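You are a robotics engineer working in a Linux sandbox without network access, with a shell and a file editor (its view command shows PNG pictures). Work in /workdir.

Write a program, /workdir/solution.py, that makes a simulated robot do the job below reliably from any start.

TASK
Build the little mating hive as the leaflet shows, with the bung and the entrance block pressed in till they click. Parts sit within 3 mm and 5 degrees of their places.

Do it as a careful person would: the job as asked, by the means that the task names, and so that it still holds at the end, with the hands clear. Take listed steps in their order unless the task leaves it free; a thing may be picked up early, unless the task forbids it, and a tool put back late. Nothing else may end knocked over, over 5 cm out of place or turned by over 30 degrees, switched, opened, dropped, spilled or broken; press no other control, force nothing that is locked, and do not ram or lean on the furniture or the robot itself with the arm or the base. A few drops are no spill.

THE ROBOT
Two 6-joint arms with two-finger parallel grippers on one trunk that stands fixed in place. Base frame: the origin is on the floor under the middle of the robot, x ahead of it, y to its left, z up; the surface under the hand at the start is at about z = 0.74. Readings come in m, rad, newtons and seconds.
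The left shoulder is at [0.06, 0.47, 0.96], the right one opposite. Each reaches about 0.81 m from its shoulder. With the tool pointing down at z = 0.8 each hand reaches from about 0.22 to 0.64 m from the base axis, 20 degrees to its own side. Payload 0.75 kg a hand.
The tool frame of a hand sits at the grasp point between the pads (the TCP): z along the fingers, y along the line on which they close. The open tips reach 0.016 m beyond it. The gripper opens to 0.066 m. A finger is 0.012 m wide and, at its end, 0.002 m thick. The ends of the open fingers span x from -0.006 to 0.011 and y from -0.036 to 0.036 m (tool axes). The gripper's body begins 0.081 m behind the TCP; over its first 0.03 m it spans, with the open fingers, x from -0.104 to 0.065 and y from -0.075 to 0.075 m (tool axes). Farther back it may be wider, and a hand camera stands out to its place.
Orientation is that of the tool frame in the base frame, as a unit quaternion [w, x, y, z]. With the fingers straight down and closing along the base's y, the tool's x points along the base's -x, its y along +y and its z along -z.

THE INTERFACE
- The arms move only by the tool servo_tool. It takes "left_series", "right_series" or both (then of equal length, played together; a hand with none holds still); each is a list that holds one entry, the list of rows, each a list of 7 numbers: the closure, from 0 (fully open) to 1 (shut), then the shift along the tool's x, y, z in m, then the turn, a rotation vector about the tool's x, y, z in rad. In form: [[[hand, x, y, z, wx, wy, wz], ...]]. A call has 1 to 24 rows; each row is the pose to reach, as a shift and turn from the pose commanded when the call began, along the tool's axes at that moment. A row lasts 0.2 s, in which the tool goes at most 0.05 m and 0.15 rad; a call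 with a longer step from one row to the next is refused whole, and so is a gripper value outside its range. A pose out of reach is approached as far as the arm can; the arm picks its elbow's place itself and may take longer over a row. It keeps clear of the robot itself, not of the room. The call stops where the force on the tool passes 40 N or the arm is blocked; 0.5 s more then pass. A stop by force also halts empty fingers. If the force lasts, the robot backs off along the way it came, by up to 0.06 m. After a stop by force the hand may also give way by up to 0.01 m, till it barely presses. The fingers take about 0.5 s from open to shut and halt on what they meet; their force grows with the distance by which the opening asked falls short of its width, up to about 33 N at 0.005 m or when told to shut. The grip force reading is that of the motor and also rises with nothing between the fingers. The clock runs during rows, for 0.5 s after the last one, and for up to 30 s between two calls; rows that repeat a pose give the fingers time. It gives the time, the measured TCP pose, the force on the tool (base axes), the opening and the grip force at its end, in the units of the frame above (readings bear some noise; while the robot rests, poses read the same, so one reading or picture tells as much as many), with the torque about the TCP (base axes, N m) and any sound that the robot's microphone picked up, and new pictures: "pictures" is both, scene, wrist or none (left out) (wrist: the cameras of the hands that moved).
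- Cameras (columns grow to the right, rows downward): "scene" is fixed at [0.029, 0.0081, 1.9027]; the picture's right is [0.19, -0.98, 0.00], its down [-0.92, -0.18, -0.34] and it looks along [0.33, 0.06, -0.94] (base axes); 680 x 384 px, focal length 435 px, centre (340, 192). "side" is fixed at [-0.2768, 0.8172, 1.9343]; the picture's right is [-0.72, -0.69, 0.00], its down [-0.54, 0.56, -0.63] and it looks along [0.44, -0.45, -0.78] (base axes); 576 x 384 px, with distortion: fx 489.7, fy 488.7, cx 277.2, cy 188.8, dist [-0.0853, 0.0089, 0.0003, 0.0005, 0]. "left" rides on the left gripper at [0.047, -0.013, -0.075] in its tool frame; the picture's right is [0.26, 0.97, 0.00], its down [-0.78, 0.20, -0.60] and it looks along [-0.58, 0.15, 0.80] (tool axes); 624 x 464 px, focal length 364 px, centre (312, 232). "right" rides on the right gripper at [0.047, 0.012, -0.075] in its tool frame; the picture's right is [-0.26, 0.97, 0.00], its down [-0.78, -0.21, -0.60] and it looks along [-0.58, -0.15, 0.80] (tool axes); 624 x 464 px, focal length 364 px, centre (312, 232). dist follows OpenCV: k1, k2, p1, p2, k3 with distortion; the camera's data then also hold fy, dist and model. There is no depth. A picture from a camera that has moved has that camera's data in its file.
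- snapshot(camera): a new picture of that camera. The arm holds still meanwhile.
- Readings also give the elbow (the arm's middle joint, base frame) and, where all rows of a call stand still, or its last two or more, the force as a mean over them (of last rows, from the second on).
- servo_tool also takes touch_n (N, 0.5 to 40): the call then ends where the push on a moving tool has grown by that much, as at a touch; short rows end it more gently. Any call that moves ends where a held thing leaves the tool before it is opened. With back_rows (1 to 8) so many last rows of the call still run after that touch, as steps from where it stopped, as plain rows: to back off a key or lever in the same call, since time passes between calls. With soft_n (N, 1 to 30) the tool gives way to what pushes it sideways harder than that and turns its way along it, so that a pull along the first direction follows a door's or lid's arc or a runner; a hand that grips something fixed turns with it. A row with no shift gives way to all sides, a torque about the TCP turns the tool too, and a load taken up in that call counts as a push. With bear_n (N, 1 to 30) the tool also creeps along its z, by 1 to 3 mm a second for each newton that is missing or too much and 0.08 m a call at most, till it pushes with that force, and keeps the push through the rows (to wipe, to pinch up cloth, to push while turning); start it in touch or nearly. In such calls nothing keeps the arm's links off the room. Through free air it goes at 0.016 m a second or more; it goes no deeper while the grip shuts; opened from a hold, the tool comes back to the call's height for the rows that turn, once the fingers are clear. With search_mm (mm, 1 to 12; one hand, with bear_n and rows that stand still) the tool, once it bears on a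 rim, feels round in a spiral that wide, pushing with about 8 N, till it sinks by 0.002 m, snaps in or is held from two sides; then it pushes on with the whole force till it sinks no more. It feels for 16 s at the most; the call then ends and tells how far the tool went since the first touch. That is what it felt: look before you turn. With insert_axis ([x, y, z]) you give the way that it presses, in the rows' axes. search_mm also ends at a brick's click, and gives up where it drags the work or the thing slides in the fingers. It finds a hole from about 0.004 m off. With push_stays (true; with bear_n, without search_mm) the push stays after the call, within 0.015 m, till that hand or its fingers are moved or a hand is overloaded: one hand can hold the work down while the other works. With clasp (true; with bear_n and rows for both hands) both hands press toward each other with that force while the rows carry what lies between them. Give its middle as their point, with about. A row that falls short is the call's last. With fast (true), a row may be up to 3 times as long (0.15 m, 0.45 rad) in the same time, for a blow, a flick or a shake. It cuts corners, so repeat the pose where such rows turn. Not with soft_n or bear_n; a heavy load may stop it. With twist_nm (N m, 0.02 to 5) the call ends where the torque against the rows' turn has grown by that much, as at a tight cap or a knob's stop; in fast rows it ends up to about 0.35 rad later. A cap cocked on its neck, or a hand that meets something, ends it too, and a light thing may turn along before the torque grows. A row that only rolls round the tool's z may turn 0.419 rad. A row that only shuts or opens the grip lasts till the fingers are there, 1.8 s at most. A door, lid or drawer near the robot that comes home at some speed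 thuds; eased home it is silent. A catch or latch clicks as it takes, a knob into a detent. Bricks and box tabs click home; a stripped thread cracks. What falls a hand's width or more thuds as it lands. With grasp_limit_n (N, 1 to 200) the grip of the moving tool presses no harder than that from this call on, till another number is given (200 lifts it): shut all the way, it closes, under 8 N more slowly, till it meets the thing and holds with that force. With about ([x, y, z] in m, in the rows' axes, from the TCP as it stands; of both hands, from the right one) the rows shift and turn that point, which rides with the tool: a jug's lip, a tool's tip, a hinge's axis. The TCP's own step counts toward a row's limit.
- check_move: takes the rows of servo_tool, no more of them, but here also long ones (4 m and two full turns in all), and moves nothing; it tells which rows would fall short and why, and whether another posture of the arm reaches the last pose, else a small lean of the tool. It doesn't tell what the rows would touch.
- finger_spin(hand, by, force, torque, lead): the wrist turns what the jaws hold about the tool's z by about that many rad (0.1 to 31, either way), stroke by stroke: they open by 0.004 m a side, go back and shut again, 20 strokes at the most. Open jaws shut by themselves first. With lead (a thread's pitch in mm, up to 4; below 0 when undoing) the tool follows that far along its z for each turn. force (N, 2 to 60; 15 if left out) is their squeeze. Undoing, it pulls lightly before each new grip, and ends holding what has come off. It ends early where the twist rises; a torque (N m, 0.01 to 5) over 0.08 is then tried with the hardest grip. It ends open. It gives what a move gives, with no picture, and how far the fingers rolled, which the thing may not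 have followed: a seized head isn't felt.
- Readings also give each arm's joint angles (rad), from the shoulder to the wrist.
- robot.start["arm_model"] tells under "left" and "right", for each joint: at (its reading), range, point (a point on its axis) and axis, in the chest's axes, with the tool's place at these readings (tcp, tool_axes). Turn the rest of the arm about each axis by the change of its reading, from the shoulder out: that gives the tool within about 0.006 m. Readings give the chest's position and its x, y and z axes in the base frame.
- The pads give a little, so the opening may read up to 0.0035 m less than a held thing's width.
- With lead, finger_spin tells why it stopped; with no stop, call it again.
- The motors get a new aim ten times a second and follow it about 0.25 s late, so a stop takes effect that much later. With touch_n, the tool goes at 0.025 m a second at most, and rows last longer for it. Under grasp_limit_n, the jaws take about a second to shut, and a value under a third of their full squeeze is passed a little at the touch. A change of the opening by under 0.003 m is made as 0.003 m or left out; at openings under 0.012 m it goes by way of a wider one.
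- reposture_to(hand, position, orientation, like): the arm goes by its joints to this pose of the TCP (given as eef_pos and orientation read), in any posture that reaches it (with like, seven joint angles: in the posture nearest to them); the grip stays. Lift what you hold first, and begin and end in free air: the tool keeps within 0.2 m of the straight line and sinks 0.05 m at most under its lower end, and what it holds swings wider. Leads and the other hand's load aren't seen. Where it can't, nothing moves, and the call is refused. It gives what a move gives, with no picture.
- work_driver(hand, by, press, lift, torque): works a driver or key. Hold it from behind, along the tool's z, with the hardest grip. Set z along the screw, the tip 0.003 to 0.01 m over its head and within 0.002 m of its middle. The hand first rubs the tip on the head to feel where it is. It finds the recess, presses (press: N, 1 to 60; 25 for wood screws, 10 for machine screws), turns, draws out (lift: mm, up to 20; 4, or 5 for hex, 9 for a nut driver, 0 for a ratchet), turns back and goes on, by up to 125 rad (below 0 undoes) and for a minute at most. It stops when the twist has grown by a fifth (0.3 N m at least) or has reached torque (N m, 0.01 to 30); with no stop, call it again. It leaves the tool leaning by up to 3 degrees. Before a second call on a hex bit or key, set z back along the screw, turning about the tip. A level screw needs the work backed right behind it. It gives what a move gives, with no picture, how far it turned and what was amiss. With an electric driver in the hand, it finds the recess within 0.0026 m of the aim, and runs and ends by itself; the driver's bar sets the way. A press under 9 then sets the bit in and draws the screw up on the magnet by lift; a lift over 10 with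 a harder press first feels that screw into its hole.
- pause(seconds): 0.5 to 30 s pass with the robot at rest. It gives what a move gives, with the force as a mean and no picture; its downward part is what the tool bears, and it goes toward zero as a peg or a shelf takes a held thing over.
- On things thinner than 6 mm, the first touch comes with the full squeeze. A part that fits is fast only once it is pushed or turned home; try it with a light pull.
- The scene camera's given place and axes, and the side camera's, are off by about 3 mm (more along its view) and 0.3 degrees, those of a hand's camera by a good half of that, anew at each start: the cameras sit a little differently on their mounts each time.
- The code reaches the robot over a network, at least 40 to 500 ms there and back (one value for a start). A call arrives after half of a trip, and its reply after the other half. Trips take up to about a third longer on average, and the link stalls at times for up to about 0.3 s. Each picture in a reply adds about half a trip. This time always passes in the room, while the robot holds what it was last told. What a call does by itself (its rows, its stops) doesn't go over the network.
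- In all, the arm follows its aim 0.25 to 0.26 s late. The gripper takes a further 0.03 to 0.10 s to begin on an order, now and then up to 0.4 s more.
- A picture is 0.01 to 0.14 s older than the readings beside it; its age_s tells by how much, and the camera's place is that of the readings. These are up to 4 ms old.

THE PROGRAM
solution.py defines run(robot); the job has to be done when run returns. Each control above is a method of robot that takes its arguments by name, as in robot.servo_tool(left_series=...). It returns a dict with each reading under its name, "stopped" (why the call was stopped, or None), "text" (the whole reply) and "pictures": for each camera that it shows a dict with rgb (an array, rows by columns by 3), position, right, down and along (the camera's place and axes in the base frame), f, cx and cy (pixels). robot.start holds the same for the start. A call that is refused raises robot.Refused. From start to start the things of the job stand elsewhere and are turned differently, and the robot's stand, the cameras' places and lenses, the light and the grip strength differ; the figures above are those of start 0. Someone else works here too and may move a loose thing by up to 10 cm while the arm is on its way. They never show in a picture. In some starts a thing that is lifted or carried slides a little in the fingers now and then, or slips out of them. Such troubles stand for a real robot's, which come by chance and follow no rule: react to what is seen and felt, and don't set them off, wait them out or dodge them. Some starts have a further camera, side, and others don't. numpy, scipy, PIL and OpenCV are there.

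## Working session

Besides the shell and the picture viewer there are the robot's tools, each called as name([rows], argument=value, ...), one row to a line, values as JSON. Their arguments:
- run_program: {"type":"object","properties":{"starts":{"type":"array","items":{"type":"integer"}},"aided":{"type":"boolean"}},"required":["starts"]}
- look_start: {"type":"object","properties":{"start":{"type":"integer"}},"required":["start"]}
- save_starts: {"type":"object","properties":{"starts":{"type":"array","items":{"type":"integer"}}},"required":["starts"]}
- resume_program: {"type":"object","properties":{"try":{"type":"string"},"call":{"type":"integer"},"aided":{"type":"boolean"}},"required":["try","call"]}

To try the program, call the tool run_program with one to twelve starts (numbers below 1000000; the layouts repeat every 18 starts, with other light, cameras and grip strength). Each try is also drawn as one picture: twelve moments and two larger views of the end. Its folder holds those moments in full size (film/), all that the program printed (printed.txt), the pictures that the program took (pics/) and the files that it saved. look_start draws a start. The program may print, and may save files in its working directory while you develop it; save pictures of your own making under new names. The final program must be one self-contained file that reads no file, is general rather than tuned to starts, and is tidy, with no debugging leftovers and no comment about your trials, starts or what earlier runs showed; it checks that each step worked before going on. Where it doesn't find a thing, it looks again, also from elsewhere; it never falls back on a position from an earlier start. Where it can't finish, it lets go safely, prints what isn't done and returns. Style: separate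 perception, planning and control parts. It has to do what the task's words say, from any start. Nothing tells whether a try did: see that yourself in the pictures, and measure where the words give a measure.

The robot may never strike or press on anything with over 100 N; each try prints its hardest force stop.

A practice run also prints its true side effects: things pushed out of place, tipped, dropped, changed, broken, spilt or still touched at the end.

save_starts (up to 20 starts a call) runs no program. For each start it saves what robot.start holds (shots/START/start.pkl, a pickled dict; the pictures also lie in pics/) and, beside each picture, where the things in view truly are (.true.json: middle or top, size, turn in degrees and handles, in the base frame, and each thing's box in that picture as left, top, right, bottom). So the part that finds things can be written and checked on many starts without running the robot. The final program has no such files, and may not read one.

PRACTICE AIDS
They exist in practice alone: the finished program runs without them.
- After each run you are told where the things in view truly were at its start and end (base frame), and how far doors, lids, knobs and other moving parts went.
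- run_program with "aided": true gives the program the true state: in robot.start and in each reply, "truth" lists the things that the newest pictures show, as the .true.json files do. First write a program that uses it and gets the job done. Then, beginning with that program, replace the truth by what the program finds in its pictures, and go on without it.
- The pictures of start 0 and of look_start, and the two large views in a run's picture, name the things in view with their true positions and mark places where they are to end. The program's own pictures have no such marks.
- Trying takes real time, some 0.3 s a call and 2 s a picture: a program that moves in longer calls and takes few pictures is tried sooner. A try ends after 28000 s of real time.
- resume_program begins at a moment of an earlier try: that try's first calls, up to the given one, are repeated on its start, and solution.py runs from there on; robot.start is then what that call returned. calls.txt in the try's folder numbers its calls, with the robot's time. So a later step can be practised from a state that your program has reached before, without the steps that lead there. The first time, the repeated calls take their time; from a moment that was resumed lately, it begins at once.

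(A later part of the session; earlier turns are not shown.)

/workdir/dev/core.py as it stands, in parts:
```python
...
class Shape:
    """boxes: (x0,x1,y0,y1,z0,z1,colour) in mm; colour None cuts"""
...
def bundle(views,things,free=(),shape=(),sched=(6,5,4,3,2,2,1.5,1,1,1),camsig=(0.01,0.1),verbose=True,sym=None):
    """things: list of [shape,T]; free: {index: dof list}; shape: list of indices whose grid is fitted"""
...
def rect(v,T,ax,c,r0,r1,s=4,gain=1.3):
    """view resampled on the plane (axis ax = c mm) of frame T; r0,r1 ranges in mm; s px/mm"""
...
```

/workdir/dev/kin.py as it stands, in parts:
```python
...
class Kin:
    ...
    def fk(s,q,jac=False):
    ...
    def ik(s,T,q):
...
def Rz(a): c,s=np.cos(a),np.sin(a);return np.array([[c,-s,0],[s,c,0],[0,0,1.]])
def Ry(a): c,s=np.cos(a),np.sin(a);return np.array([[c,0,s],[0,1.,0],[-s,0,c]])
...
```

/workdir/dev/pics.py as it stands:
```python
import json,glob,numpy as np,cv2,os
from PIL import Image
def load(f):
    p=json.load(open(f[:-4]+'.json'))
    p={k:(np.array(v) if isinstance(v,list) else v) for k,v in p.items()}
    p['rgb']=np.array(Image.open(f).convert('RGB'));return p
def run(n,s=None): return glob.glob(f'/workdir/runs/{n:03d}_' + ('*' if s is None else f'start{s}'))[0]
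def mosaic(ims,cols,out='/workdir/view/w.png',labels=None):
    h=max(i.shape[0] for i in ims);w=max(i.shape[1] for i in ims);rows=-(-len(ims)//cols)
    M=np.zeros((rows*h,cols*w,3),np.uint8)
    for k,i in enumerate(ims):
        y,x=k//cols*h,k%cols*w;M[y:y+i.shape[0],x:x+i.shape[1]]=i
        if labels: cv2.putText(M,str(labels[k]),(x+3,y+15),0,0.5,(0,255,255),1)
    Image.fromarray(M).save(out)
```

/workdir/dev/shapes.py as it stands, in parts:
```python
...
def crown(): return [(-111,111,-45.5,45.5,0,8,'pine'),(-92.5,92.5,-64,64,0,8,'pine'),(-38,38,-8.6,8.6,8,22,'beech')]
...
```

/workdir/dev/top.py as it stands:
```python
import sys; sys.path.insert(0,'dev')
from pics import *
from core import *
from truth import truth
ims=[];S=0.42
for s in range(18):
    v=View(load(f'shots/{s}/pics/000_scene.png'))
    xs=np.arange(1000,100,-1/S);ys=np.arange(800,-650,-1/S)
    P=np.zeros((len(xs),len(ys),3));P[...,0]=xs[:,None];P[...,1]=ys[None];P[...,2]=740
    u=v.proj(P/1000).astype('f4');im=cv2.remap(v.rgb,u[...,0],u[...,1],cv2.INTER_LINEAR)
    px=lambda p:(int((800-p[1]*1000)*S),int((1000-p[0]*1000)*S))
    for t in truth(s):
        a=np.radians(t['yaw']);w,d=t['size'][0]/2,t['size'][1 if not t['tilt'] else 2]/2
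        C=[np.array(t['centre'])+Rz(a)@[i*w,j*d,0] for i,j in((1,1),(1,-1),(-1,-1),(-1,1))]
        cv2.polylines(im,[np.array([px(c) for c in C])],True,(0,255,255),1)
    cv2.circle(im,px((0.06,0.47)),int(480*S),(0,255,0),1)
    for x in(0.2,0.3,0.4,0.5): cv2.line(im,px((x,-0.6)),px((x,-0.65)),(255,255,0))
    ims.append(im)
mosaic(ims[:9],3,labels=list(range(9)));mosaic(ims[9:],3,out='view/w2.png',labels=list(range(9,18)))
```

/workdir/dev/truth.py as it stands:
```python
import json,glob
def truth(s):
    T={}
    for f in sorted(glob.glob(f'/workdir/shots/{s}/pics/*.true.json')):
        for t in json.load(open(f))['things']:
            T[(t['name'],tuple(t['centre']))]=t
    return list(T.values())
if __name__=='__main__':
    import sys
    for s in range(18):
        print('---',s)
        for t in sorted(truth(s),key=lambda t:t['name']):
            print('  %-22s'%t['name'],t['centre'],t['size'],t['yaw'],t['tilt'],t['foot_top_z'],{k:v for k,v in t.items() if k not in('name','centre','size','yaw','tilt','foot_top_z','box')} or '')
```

View /workdir/view/w.png

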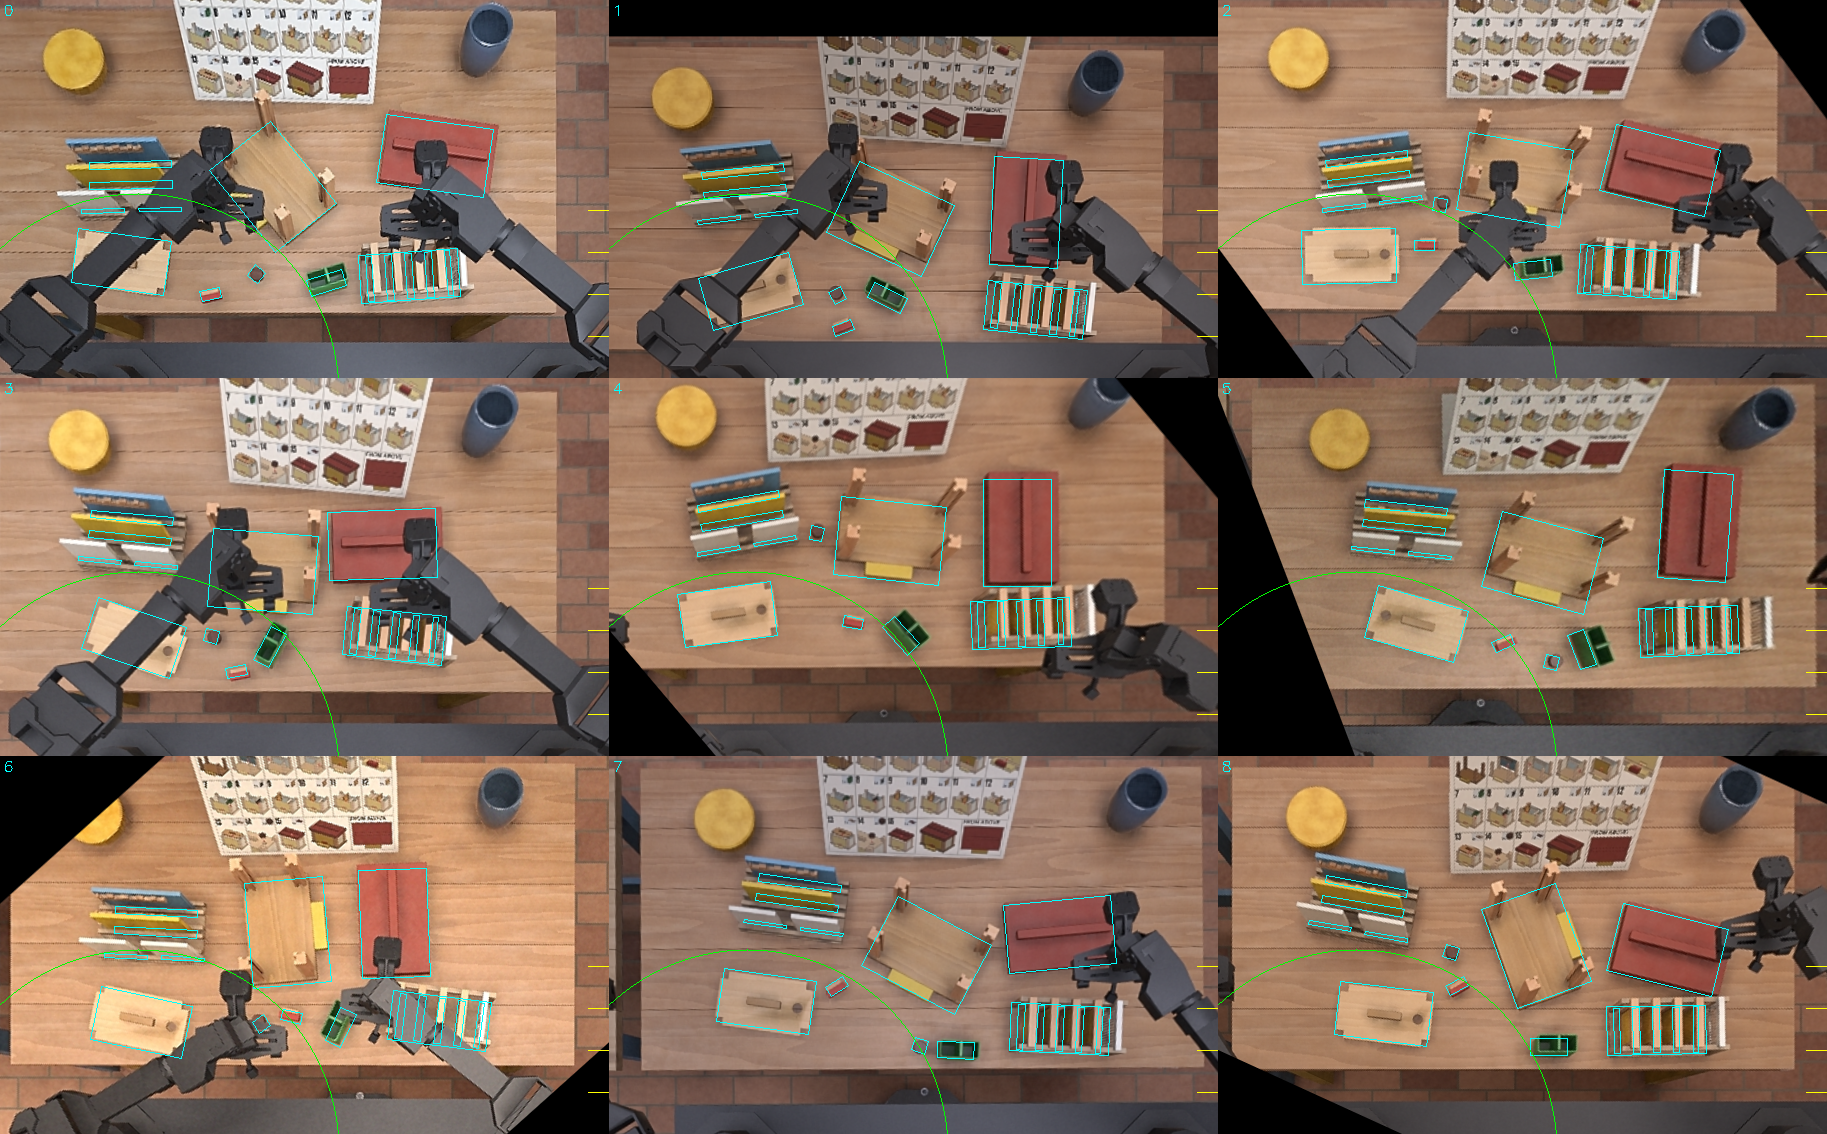

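View /workdir/view/w2.png

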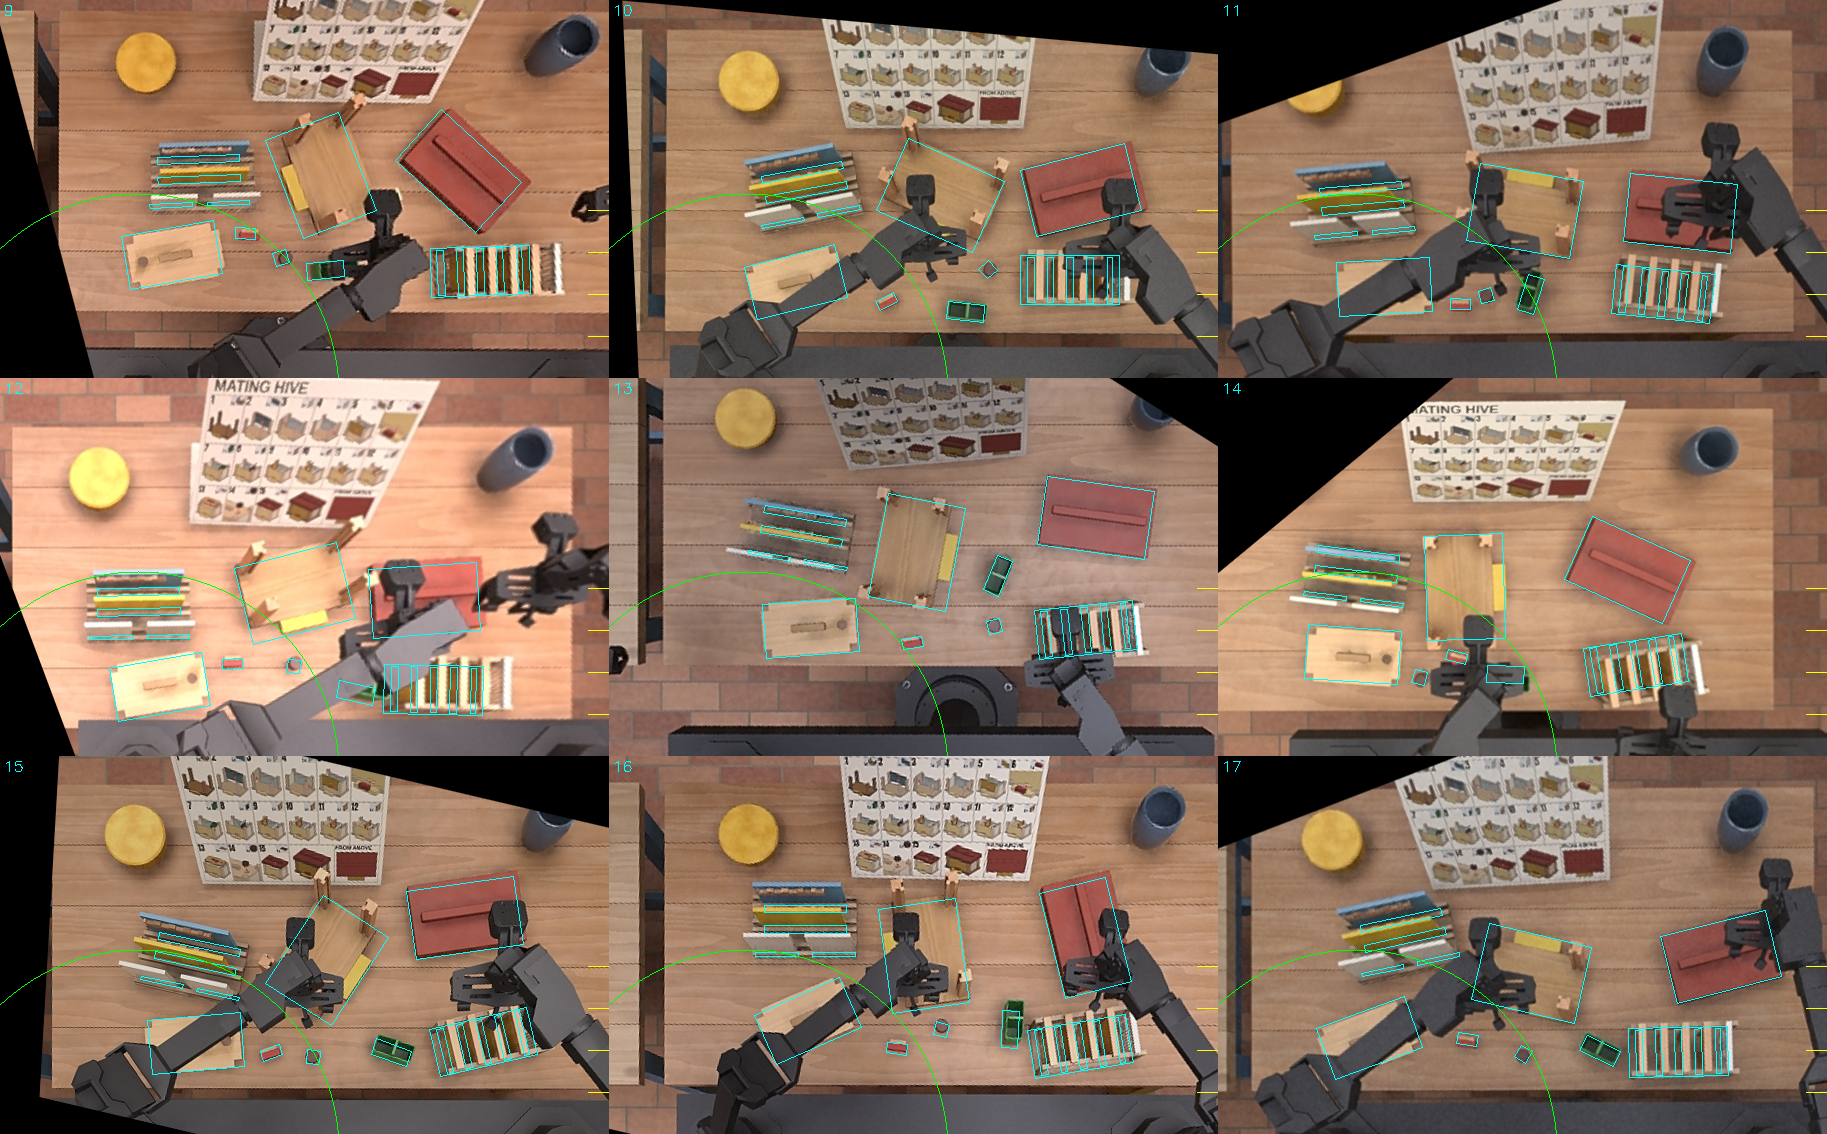

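```bash
cd /workdir
python3 - <<'E'
import sys; sys.path.insert(0,'dev')
from pics import *
from shapes import *
import pickle
out,th=pickle.load(open('/tmp/an2.pkl','rb'))
vs=[o[3] for o in out[25:29]]
t=[[Shape(crown()),th[6][1].copy()]]
bundle(vs,t,shape=[0],sched=(3,2,1.5,1,1,1,1,1))
ims=[rect(v,t[0][1],2,8,(50,115),(-32,32),s=7) for v in vs[:3]]
ims+=[np.clip(cv2.resize(load(glob.glob(run(5)+f'/pics/{n}_left.png')[0])['rgb'][y-57:y+57,x-57:x+57],None,fx=4,fy=4,interpolation=cv2.INTER_CUBIC)*2.0,0,255).astype('u1') for n,x,y in(('133',298,220),('137',285,205),('141',290,208))]
mosaic(ims,3)
E
```

```text
[(131, 0.91), (175, 0.93), (117, 0.97), (118, 0.97)]
0 x -111>-111.0 -92.5>-92.5 -38>-38.6 38>38.5 92.5>92.5 111>111.0
0 y -64>-64.0 -45.5>-45.6 -8.6>-8.4 8.6>8.9 45.5>45.5 64>64.0
0 z 0>0.0 8>7.9 22>22.0
```

View /workdir/view/w.png

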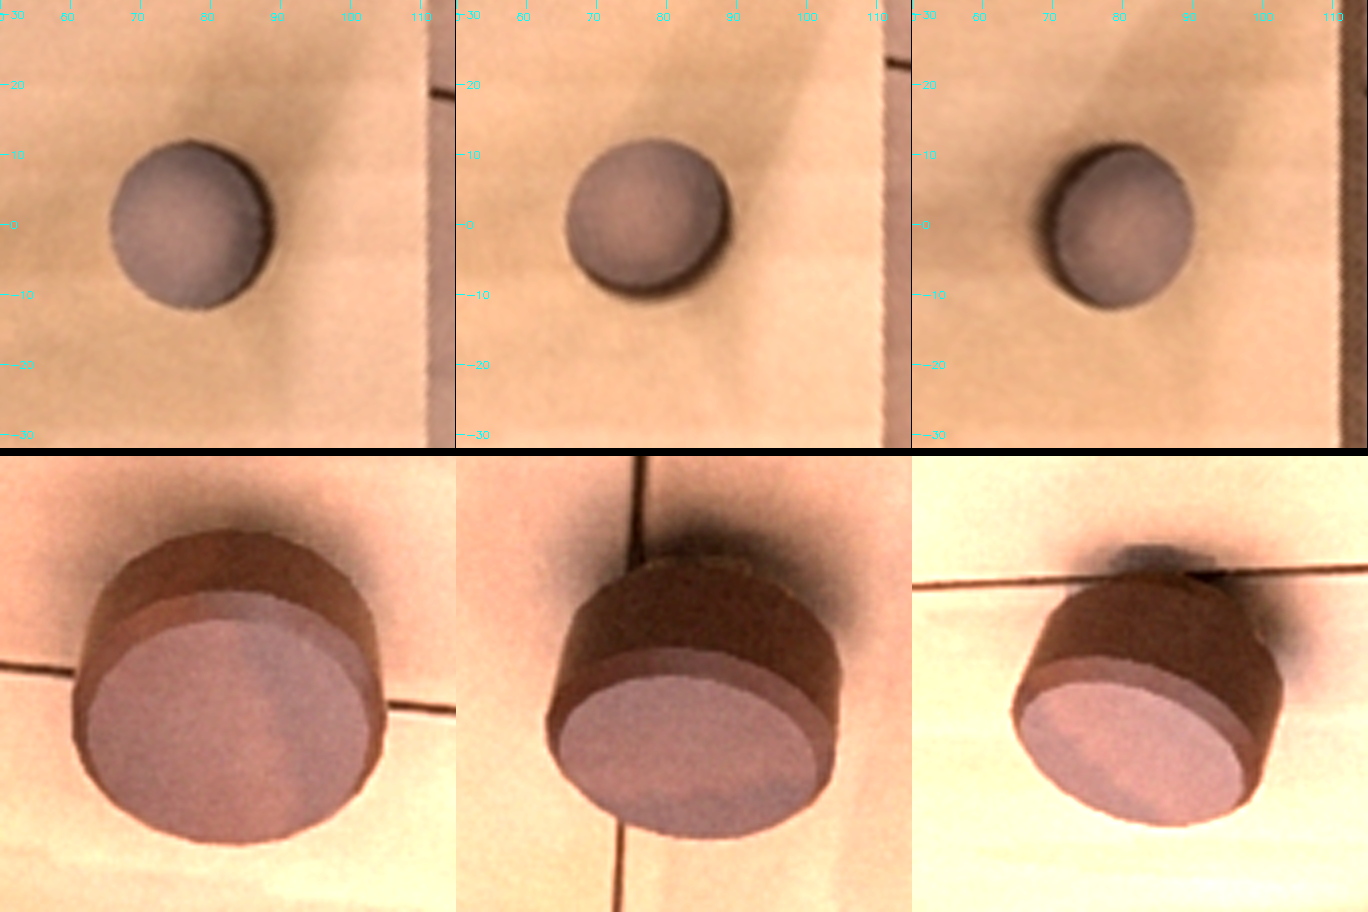

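```bash
cd /workdir
python3 - <<'E'
import sys; sys.path.insert(0,'dev')
from pics import *
from core import *
import pickle
from scipy.optimize import least_squares
np.set_printoptions(suppress=True,linewidth=180,precision=5)
def q2R(q): return Rot.from_quat(list(q[1:])+[q[0]]).as_matrix()
LOG=[l for l in pickle.load(open(run(5)+'/log.pkl','rb')) if isinstance(l,dict)]
for h,s in(('left',-1),('right',1)):
    D=[(np.array(l['o'][h+'_joint angles'])[[0,1,3,4,5,6]],np.array(l['o'][h+'_eef_pos']),q2R(l['o'][h+'_orientation'])) for l in LOG if l['h']==h]
    def res(p):
        r=[]
        for q,P,R in D:
            R1=Rz(s*q[0])@Ry(q[1]);R2=R1@Ry(q[2]);R3=R2@Rz(s*q[3])@Ry(q[4])@Rz(s*q[5])
            r.append(np.r_[p[:3]+R1@[p[3],0,p[4]]+R2@[0,0,p[5]]+R3@[p[7],p[8],p[6]]-P,0.2*Rot.from_matrix(R3@R.T).as_rotvec()])
        return np.array(r)
    p0=np.array([.06,-s*.47,.96,.0596,.3,.3,.1997,0,0])
    f=least_squares(lambda p:res(p).ravel(),p0)
    print(h,f.x,res(f.x).std(0)*1e3,res(p0).std(0)*1e3,res(p0).mean(0)*1e3)
for s in range(18):
    st=pickle.load(open(f'shots/{s}/start.pkl','rb'));p=st['pictures']
    print(s,np.round(p['scene']['position'],2),p['scene']['f'],p['scene']['rgb'].shape,list(p),st['chest position'],np.round(st['left_eef_pos'],2),np.round(st['right_eef_pos'],2),st['left_orientation'],st['right_orientation'])
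print(st['arm_model']['left'])
print(LOG[3]['o']['text'])
E
```

```text
left [ 0.06012  0.46995  0.95963  0.05956  0.29998  0.29989  0.19945  0.00001 -0.00003] [0.21604 0.2914  0.29969 0.22006 0.23664 0.23598] [0.22531 0.29709 0.30232 0.22006 0.23664 0.23598] [-0.00159 -0.02888  0.11323 -0.01576  0.00682 -0.13677]
right [ 0.05997 -0.47005  0.96014  0.05968  0.29986  0.29998  0.19976 -0.00006  0.00004] [0.15324 0.26605 0.24896 0.25624 0.21528 0.26461] [0.16649 0.27743 0.25307 0.25624 0.21528 0.26461] [ 0.03231  0.01657  0.04519 -0.00776  0.00542  0.23837]
0 [0.03 0.01 1.9 ] 435.2 (384, 680, 3) ['scene', 'right', 'left', 'side'] [-0.0, -0.0001, 0.9601] [0.37 0.2  1.  ] [ 0.32 -0.14  1.04] [-0.004, 0.0, 1.0, 0.004] [-0.003, -0.001, 1.0, -0.005]
1 [0.11 0.08 1.91] 447.3 (384, 680, 3) ['scene', 'right', 'left', 'side'] [0.0, 0.0001, 0.9601] [0.41 0.2  0.97] [ 0.32 -0.15  1.05] [-0.004, 0.001, 1.0, 0.004] [-0.004, 0.0, 1.0, -0.005]
2 [0.21 0.28 1.93] 365.6 (384, 680, 3) ['scene', 'right', 'left', 'side'] [-0.0, 0.0001, 0.9598] [0.38 0.17 0.97] [ 0.41 -0.2   0.97] [-0.005, 0.001, 1.0, 0.005] [-0.004, -0.001, 1.0, -0.003]
3 [0.1  0.08 1.83] 438.1 (384, 680, 3) ['scene', 'right', 'left', 'side'] [0.0, 0.0001, 0.96] [0.37 0.19 1.  ] [ 0.34 -0.09  1.03] [-0.005, 0.0, 1.0, 0.003] [-0.004, -0.001, 1.0, -0.006]
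4 [0.17 0.41 1.92] 396.7 (384, 680, 3) ['scene', 'right', 'left', 'side'] [0.0, 0.0001, 0.9599] [0.32 0.72 1.04] [ 0.28 -0.09  1.07] [-0.013, 0.0, 1.0, -0.012] [-0.003, -0.001, 1.0, -0.005]
5 [0.25 0.49 1.94] 381.5 (384, 680, 3) ['scene', 'right', 'left', 'side'] [-0.0, -0.0, 0.9599] [0.38 0.65 1.02] [ 0.45 -0.37  1.04] [-0.017, 0.0, 1.0, -0.009] [-0.003, -0.001, 1.0, -0.001]
6 [ 0.13 -0.18  2.24] 510.1 (384, 680, 3) ['scene', 'right', 'left', 'side'] [-0.0001, 0.0, 0.96] [0.27 0.12 1.09] [ 0.33 -0.13  1.06] [-0.003, 0.0, 1.0, 0.005] [-0.003, 0.0, 1.0, -0.005]
7 [0.19 0.14 1.96] 475.7 (384, 680, 3) ['scene', 'right', 'left', 'side'] [-0.0, 0.0001, 0.96] [0.37 0.66 1.04] [ 0.41 -0.27  1.  ] [-0.016, 0.0, 1.0, -0.009] [-0.005, -0.001, 1.0, -0.002]
8 [0.09 0.25 1.94] 472.3 (384, 680, 3) ['scene', 'right', 'left', 'side'] [-0.0, 0.0002, 0.9599] [0.36 0.68 1.04] [ 0.44 -0.29  1.  ] [-0.016, 0.0, 1.0, -0.011] [-0.005, 0.0, 1.0, -0.002]
9 [0.28 0.37 1.9 ] 318.5 (384, 680, 3) ['scene', 'right', 'left', 'side'] [-0.0, 0.0001, 0.9599] [0.35 0.06 1.01] [ 0.45 -0.39  1.01] [-0.004, 0.001, 1.0, 0.006] [-0.006, -0.001, 1.0, -0.001]
10 [ 0.18 -0.03  1.93] 516.2 (384, 680, 3) ['scene', 'right', 'left', 'side'] [-0.0, 0.0, 0.9599] [0.35 0.03 0.97] [ 0.32 -0.27  1.07] [-0.004, 0.001, 1.0, 0.008] [-0.004, 0.0, 1.0, -0.002]
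11 [ 0.04 -0.05  1.9 ] 405.8 (384, 680, 3) ['scene', 'right', 'left', 'side'] [0.0, -0.0002, 0.96] [0.28 0.09 1.08] [ 0.33 -0.25  1.08] [-0.003, 0.001, 1.0, 0.006] [-0.004, 0.0, 1.0, -0.004]
12 [0.14 0.48 1.85] 339.5 (384, 680, 3) ['scene', 'right', 'left', 'side'] [0.0001, 0.0002, 0.96] [0.27 0.1  1.09] [ 0.38 -0.18  1.  ] [-0.003, 0.0, 1.0, 0.005] [-0.005, -0.002, 1.0, -0.005]
13 [ 0.56 -0.08  2.03] 354.6 (384, 680, 3) ['scene', 'right', 'left', 'side'] [-0.0001, 0.0, 0.9599] [0.37 0.65 0.96] [ 0.37 -0.24  1.02] [-0.016, 0.0, 1.0, -0.01] [-0.004, -0.001, 1.0, -0.003]
14 [0.56 0.22 1.93] 347.9 (384, 680, 3) ['scene', 'right', 'left', 'side'] [0.0002, -0.0, 0.96] [0.37 0.2  1.03] [ 0.27 -0.1   1.06] [-0.004, 0.001, 1.0, 0.004] [-0.002, 0.0, 1.0, -0.006]
15 [ 0.11 -0.01  1.92] 527.5 (384, 680, 3) ['scene', 'right', 'left', 'side'] [-0.0002, 0.0, 0.9599] [0.35 0.06 0.97] [ 0.33 -0.26  1.09] [-0.003, 0.002, 1.0, 0.006] [-0.004, 0.0, 1.0, -0.002]
16 [0.01 0.04 2.26] 527.5 (384, 680, 3) ['scene', 'right', 'left', 'side'] [-0.0001, 0.0, 0.96] [0.35 0.08 1.01] [ 0.36 -0.28  1.01] [-0.003, 0.001, 1.0, 0.005] [-0.003, -0.001, 1.0, -0.003]
17 [ 0.13 -0.12  1.98] 384.5 (384, 680, 3) ['scene', 'right', 'left', 'side'] [0.0001, -0.0, 0.96] [0.35 0.07 1.02] [ 0.45 -0.4   1.  ] [-0.004, 0.0, 1.0, 0.006] [-0.005, -0.001, 1.0, -0.002]
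{'at': [0.94771, 0.50178, 0.0, 0.97197, 0.00017, 1.68197, 0.94614], 'range': [[-3.05433, 3.05433], [-1.81514, 1.22173], [0.0, 0.0], [0.03491, 3.10669], [-3.05433, 3.05433], [-1.8326, 2.19911], [-3.05433, 3.05433]], 'point': [[0.06, 0.47, -0.048], [0.06, 0.47, 0.0], [0.06, 0.47, 0.0], [0.1747, 0.3104, 0.2344], [0.2908, 0.1488, 0.2538], [0.3489, 0.068, 0.2634], [0.348, 0.0692, 0.1587]], 'axis': [[0.0, 0.0, -1.0], [0.8121, 0.5836, 0.0], [0.0, 0.0, 0.0], [0.8121, 0.5836, 0.0], [-0.5808, 0.8082, -0.0969], [0.8121, 0.5836, -0.0002], [0.0085, -0.0114, 0.9999]], 'slides': [False, False, False, False, False, False, False], 'tcp': [0.3473, 0.0702, 0.0637], 'tool_axes': [[-1.0, 0.0006, 0.0077], [0.0007, 0.9999, 0.0114], [-0.0077, 0.0114, -0.9999]]}
time: 15.8
left_eef_pos: [0.4549, 0.099, 1.0096]
left_orientation: [-0.099, 0.917, 0.11, 0.371]
left_ft_force: [-7.6, 9.9, -0.1]
left_wrist_torque: [0.09, 0.17, 0.25]
left_width: 0.0659
left_finger_force: 0.1
left_joint angles: [1.014, 0.522, 0.0, 1.182, -0.798, 1.351, -1.74]
left_elbow: [0.166, 0.2991, 1.1899]
right_eef_pos: [0.3536, -0.3513, 1.0446]
right_orientation: [-0.01, -0.001, 1.0, -0.003]
right_ft_force: [6.7, 3.8, 0.9]
right_wrist_torque: [0.02, -0.15, -0.01]
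right_width: 0.0659
right_finger_force: 0.0
right_joint angles: [0.384, -0.124, 0.0, 1.765, 0.0, 1.524, 0.382]
right_elbow: [0.0799, -0.4621, 1.2651]
left joints allow a turn about the tool's z of: [1.222, -4.712]
chest position: [0.0001, 0.0002, 0.96]
chest axes: [[1.0, 0.0, 0.0], [0.0, 1.0, 0.0], [0.0, 0.0, 1.0]]
```

```bash
cd /workdir && python3 - <<'E'
import sys; sys.path.insert(0,'dev')
from pics import *
from core import *
from kin import *
import pickle
np.set_printoptions(suppress=True,linewidth=200,precision=1)
def q2R(q): return Rot.from_quat(list(q[1:])+[q[0]]).as_matrix()
LOG=pickle.load(open(run(7)+'/log.pkl','rb'));st=pickle.load(open(f'shots/12/start.pkl','rb'));K=Kin(st,'left');q0=None
for l in LOG:
    if isinstance(l,str): print(l);continue
    o=l['o'];q=np.array(o['left_joint angles'])[K.use];T,J,_,_=K.fk(q,True)
    e=np.r_[o['left_eef_pos']-T[:3,3],Rot.from_matrix(q2R(o['left_orientation'])@T[:3,:3].T).as_rotvec()]
    W=np.diag([1/.00005]*3+[1/.0006]*3);A=np.vstack([W@J,np.eye(6)/.0005]);qr=q+np.linalg.lstsq(A,np.r_[W@e,np.zeros(6)],rcond=None)[0]
    qc,_=K.ik(l['cmd'],q)
    if q0 is None: q0=qc
    print('%5.1f'%o['time'],'cmd',(qc-q0)[[0,1,2,4]]*1e3,'rd',(qr-q0)*1e3,'p',(o['left_eef_pos']-l['cmd'][:3,3])*1e3)
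E
```

```text
  2.1 cmd [0. 0. 0. 0.] rd [  3.1  30.4 -16.2   1.3  19.2   4.8] p [-0.5 -2.1 -9.9]
null
  3.2 cmd [-0. -0.  0. -0.] rd [  2.7  29.4 -13.2   1.8  14.    1.7] p [ -0.3  -2.2 -10.2]
  4.2 cmd [-0. -0.  0. -0.] rd [  2.5  28.7 -12.    1.8  13.1   1.7] p [ -0.3  -2.1 -10.2]
  5.3 cmd [-0. -0.  0. -0.] rd [  2.1  28.1 -11.6   2.8  13.5   1.3] p [ -0.4  -1.9 -10.1]
  6.3 cmd [-0. -0.  0. -0.] rd [  2.   28.  -11.5   2.8  13.6   1.3] p [ -0.4  -1.8 -10.1]
  7.4 cmd [-0. -0.  0. -0.] rd [  1.9  27.2 -10.    2.8  12.    1.2] p [ -0.4  -1.7 -10.1]
  8.4 cmd [-0.  0. -0.  0.] rd [ 1.6 26.6 -9.3  2.7 11.9  1.1] p [ -0.4  -1.5 -10.1]
  9.6 cmd [-0.  0. -0.  0.] rd [ 1.7 26.2 -9.1  2.7 12.2  1.2] p [ -0.5  -1.4 -10. ]
 10.7 cmd [-0.  0. -0.  0.] rd [ 1.5 25.9 -9.   2.7 12.4  1.1] p [-0.5 -1.3 -9.9]
 11.8 cmd [-0. -0.  0.  0.] rd [ 1.4 25.4 -8.4  3.  11.8  2.1] p [-0.5 -1.3 -9.8]
 12.8 cmd [-0.  0. -0.  0.] rd [ 1.3 24.9 -8.   3.  11.7  2. ] p [-0.5 -1.2 -9.7]
pause
 14.6 cmd [-0.  0. -0.  0.] rd [ 0.9 24.3 -7.5  3.  11.6  1.8] p [-0.5 -1.  -9.6]
 16.5 cmd [-0.  0. -0.  0.] rd [ 0.8 23.8 -7.5  3.  11.8  1.8] p [-0.5 -0.9 -9.4]
 18.4 cmd [-0.  0. -0.  0.] rd [ 0.8 23.4 -7.5  3.  11.8  1.8] p [-0.5 -0.9 -9.2]
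 20.1 cmd [-0.  0. -0.  0.] rd [ 0.5 23.1 -7.6  3.5 11.7  1.7] p [-0.4 -0.9 -9. ]
 22.0 cmd [-0.  0. -0.  0.] rd [ 0.5 22.5 -7.2  3.5 10.8  1.7] p [-0.4 -0.9 -8.8]
null hold
 25.1 cmd [-0.  0. -0.  0.] rd [ 0.4 21.5 -6.5  3.5 10.5  1.6] p [-0.4 -0.8 -8.5]
 28.1 cmd [-0.  0. -0.  0.] rd [ 0.5 20.6 -7.1  3.1 10.2  1.4] p [-0.3 -0.9 -7.9]
 31.2 cmd [-0.  0. -0.  0.] rd [ 0.4 19.8 -6.8  3.  10.2  1.3] p [-0.3 -0.8 -7.6]
 34.2 cmd [-0.  0. -0.  0.] rd [ 0.2 18.5 -6.   2.7 10.6  1.3] p [-0.4 -0.4 -7.3]
 37.3 cmd [-0.  0. -0.  0.] rd [ 0.2 18.  -6.2  2.7 10.8  1.3] p [-0.4 -0.4 -7. ]
down 2
 38.3 cmd [-0.   1.1  5.2 -6.3] rd [-0.  17.5 -5.9  3.   9.   1.2] p [-0.2 -0.6 -4.8]
 39.3 cmd [ -0.    2.3  10.3 -12.6] rd [ 0.7 17.5 -0.1  2.9  1.8  1.4] p [-0.5 -0.8 -4.4]
 40.3 cmd [ -0.    3.5  15.3 -18.9] rd [ 0.4 17.1  4.5  2.8 -3.7  1.3] p [-0.4 -0.6 -3.5]
 41.4 cmd [ -0.    4.8  20.3 -25.1] rd [  0.2  17.6  11.    2.7 -11.1   1.2] p [-0.4 -0.4 -3.6]
 42.5 cmd [ -0.    6.1  25.3 -31.4] rd [  0.3  17.5  16.4   3.4 -16.2   1.2] p [-0.8 -0.2 -3.2]
 43.5 cmd [ -0.    7.4  30.2 -37.6] rd [ -0.5  16.8  21.7   3.5 -22.8  -1.9] p [-0.6  0.1 -2.3]
 44.5 cmd [ -0.    8.8  35.  -43.8] rd [ -0.8  17.2  26.3   4.1 -26.6  -1.7] p [-0.8  0.4 -1.9]
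 45.6 cmd [ -0.   10.2  39.8 -50.1] rd [ -1.   17.   31.4   3.9 -34.3  -2.1] p [-0.6  0.4 -1.2]
 46.6 cmd [ -0.   11.7  44.6 -56.3] rd [ -0.4  16.2  39.6   3.8 -39.8  -2. ] p [-1.5  1.1 -1.3]
 47.6 cmd [ -0.   13.2  49.3 -62.5] rd [ -0.9  16.1  42.    4.  -45.2  -2.1] p [-1.1  0.9  0.2]
 48.7 cmd [ -0.   14.7  54.  -68.7] rd [ -0.7  16.4  47.2   3.7 -53.5  -2.1] p [-0.9  0.6  0.7]
 49.7 cmd [ -0.   16.3  58.6 -74.8] rd [ -0.7  16.2  51.4   3.7 -60.3  -2.1] p [-0.8  0.5  1.7]
 50.7 cmd [ -0.   17.9  63.1 -81. ] rd [ -0.6  16.6  54.9   4.1 -65.9  -2.1] p [-0.8  0.3  2.6]
 51.8 cmd [ -0.   19.5  67.7 -87.2] rd [ -0.5  17.   55.6   4.1 -69.4  -2.1] p [-0.5 -0.1  4.4]
 52.9 cmd [ -0.   21.2  72.1 -93.3] rd [ -0.3  17.   61.6   3.9 -79.4  -2.3] p [-0.3 -0.4  4.9]
 53.9 cmd [ -0.   22.9  76.5 -99.5] rd [ -0.8  16.9  67.    4.7 -86.3  -2.7] p [-0.3 -0.2  5.4]
 55.0 cmd [  -0.    24.7   80.9 -105.6] rd [ -0.4  17.5  68.7   4.8 -90.2  -2.6] p [-0.3 -0.6  6.8]
 56.0 cmd [  -0.    26.5   85.2 -111.7] rd [ -0.2  18.   75.3   4.8 -96.2  -2.6] p [-0.7 -0.2  6.6]
 57.1 cmd [  -0.    28.3   89.5 -117.8] rd [  -0.5   18.    84.2    5.  -103.3   -2.7] p [-1.3  0.7  5.9]
 58.1 cmd [  -0.    30.2   93.7 -124. ] rd [  -0.8   18.1   88.3    4.7 -108.6   -2.8] p [-1.2  0.9  6.7]
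down 2 slow
 61.0 cmd [  -0.    32.1   97.9 -130. ] rd [  -0.7   18.9   91.7    4.7 -112.2   -2.8] p [-1.4  1.1  7.4]
 63.8 cmd [  -0.    34.1  102.1 -136.1] rd [  -1.    24.    93.4    4.6 -119.2   -2.9] p [-0.7  0.5  6.8]
 66.6 cmd [  -0.    36.1  106.2 -142.2] rd [  -0.6   24.9  100.5    5.  -126.2   -2.8] p [-1.3  0.8  6.3]
 69.4 cmd [  -0.    38.1  110.2 -148.3] rd [  -0.2   25.1  103.9    4.8 -131.2   -2.7] p [-1.4  0.7  7.3]
 72.3 cmd [  -0.    40.1  114.2 -154.3] rd [  -0.5   27.5  107.3    4.8 -136.3   -2.8] p [-1.3  0.8  7.3]
 75.1 cmd [  -0.    42.2  118.1 -160.4] rd [  -1.3   29.8  112.1    4.9 -143.5   -3.7] p [-1.  1.  7.]
 78.0 cmd [  -0.    44.4  122.1 -166.4] rd [  -1.7   31.3  117.7    5.1 -153.9   -3.9] p [-0.6  0.8  7. ]
 81.1 cmd [  -0.    46.5  125.9 -172.5] rd [  -1.3   33.3  119.4    4.9 -156.5   -3.8] p [-0.7  0.7  7.6]
down 2 touch
 82.1 cmd [  -0.    48.8  129.7 -178.5] rd [  -1.    34.9  124.3    5.  -163.3   -3.7] p [-0.9  0.7  7.6]
 83.1 cmd [  -0.    51.   133.5 -184.5] rd [  -1.2   39.7  125.     4.9 -166.    -3.8] p [-0.7  0.6  7.2]
 84.2 cmd [  -0.    53.3  137.2 -190.5] rd [  -1.    43.2  126.     5.  -172.5   -3.7] p [-0.2 -0.2  7.6]
 85.3 cmd [  -0.    55.6  140.9 -196.5] rd [  -1.    42.9  135.2    5.  -181.4   -3.8] p [-0.8  0.6  7.1]
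 86.3 cmd [  -0.    57.9  144.5 -202.5] rd [  -1.    43.9  137.7    5.3 -186.5   -3.8] p [-0.7  0.4  8.1]
 87.3 cmd [  -0.    60.3  148.1 -208.5] rd [  -1.4   44.8  145.3    5.2 -194.4   -3.9] p [-1.   1.1  7.5]
 88.4 cmd [  -0.    62.8  151.7 -214.4] rd [  -1.2   48.1  149.6    5.3 -201.3   -3.9] p [-1.1  1.1  6.9]
 89.4 cmd [  -0.    65.2  155.2 -220.4] rd [  -1.1   49.6  152.3    5.3 -206.    -3.9] p [-1.1  1.   7.6]
up 10
 90.4 cmd [  -0.    53.3  137.2 -190.5] rd [  -1.4   50.4  151.3    5.3 -184.6   -3.3] p [-3.4  4.  -3.7]
 91.4 cmd [  -0.    42.2  118.2 -160.4] rd [  -1.6   50.6  136.4    4.5 -157.6   -3.9] p [ -3.7   4.7 -10.3]
 92.5 cmd [  -0.    32.1   97.9 -130. ] rd [  -2.2   49.5  112.1    4.7 -124.9   -3.7] p [ -3.    4.2 -13.4]
 93.6 cmd [ -0.   22.9  76.5 -99.5] rd [ -2.3  47.9  90.2   4.7 -94.3  -3.7] p [ -2.8   3.9 -16.8]
 94.7 cmd [ -0.   14.7  54.  -68.7] rd [ -2.6  40.4  65.5   4.6 -63.1  -3.7] p [ -2.1   3.3 -16.5]
 95.7 cmd [ -0.    7.4  30.2 -37.6] rd [ -2.8  31.   40.9   5.2 -30.2  -3.7] p [ -2.    3.1 -15.3]
updown
 96.9 cmd [ -0.   -6.4 -34.8  41.2] rd [ -2.9  25.  -41.1   5.5  58.7  -3.5] p [ -0.    0.5 -13.7]
 98.2 cmd [ -0.    7.4  30.2 -37.6] rd [ -2.6  24.   20.7   6.1 -18.8  -2.9] p [-0.4  0.7 -5.6]
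 99.5 cmd [ -0.   -6.4 -34.8  41.2] rd [ -2.9  22.6 -34.4   5.5  55.6  -3.5] p [ -0.7   1.4 -14.7]
100.7 cmd [ -0.    7.4  30.2 -37.6] rd [ -1.8  22.1  12.4   5.3 -14.   -3. ] p [ 0.2 -0.3 -2.1]
101.9 cmd [ -0.   -6.4 -34.8  41.2] rd [ -1.3  21.5 -43.8   5.1  60.9  -2.2] p [ -0.5   0.1 -11.2]
103.2 cmd [ -0.    7.4  30.2 -37.6] rd [ -1.1  20.6   3.9   5.4 -10.8  -2.3] p [ 0.8 -1.7  1.4]
104.4 cmd [ -0.   -6.4 -34.8  41.2] rd [ -1.5  20.9 -32.7   5.4  51.7  -2.3] p [ -1.    0.8 -14.3]
105.6 cmd [ -0.    7.4  30.2 -37.6] rd [ -0.7  20.3  12.3   5.3 -17.3  -2.2] p [ 0.1 -1.1 -1. ]
106.9 cmd [ -0.   -6.4 -34.8  41.2] rd [ -3.5  20.1 -29.1   5.6  48.2  -3. ] p [ -0.4   1.5 -15. ]
108.2 cmd [ -0.    7.4  30.2 -37.6] rd [ -4.1  19.6  21.6   5.  -25.2  -5. ] p [ 0.9  0.6 -3.5]
109.4 cmd [ -0.   -6.4 -34.8  41.2] rd [ -3.4  19.4 -21.6   5.3  45.2  -3.7] p [ -1.2   2.5 -17.1]
110.6 cmd [ -0.    7.4  30.2 -37.6] rd [ -1.9  18.9  25.4   5.2 -23.   -3. ] p [-0.8  1.  -4.6]
```

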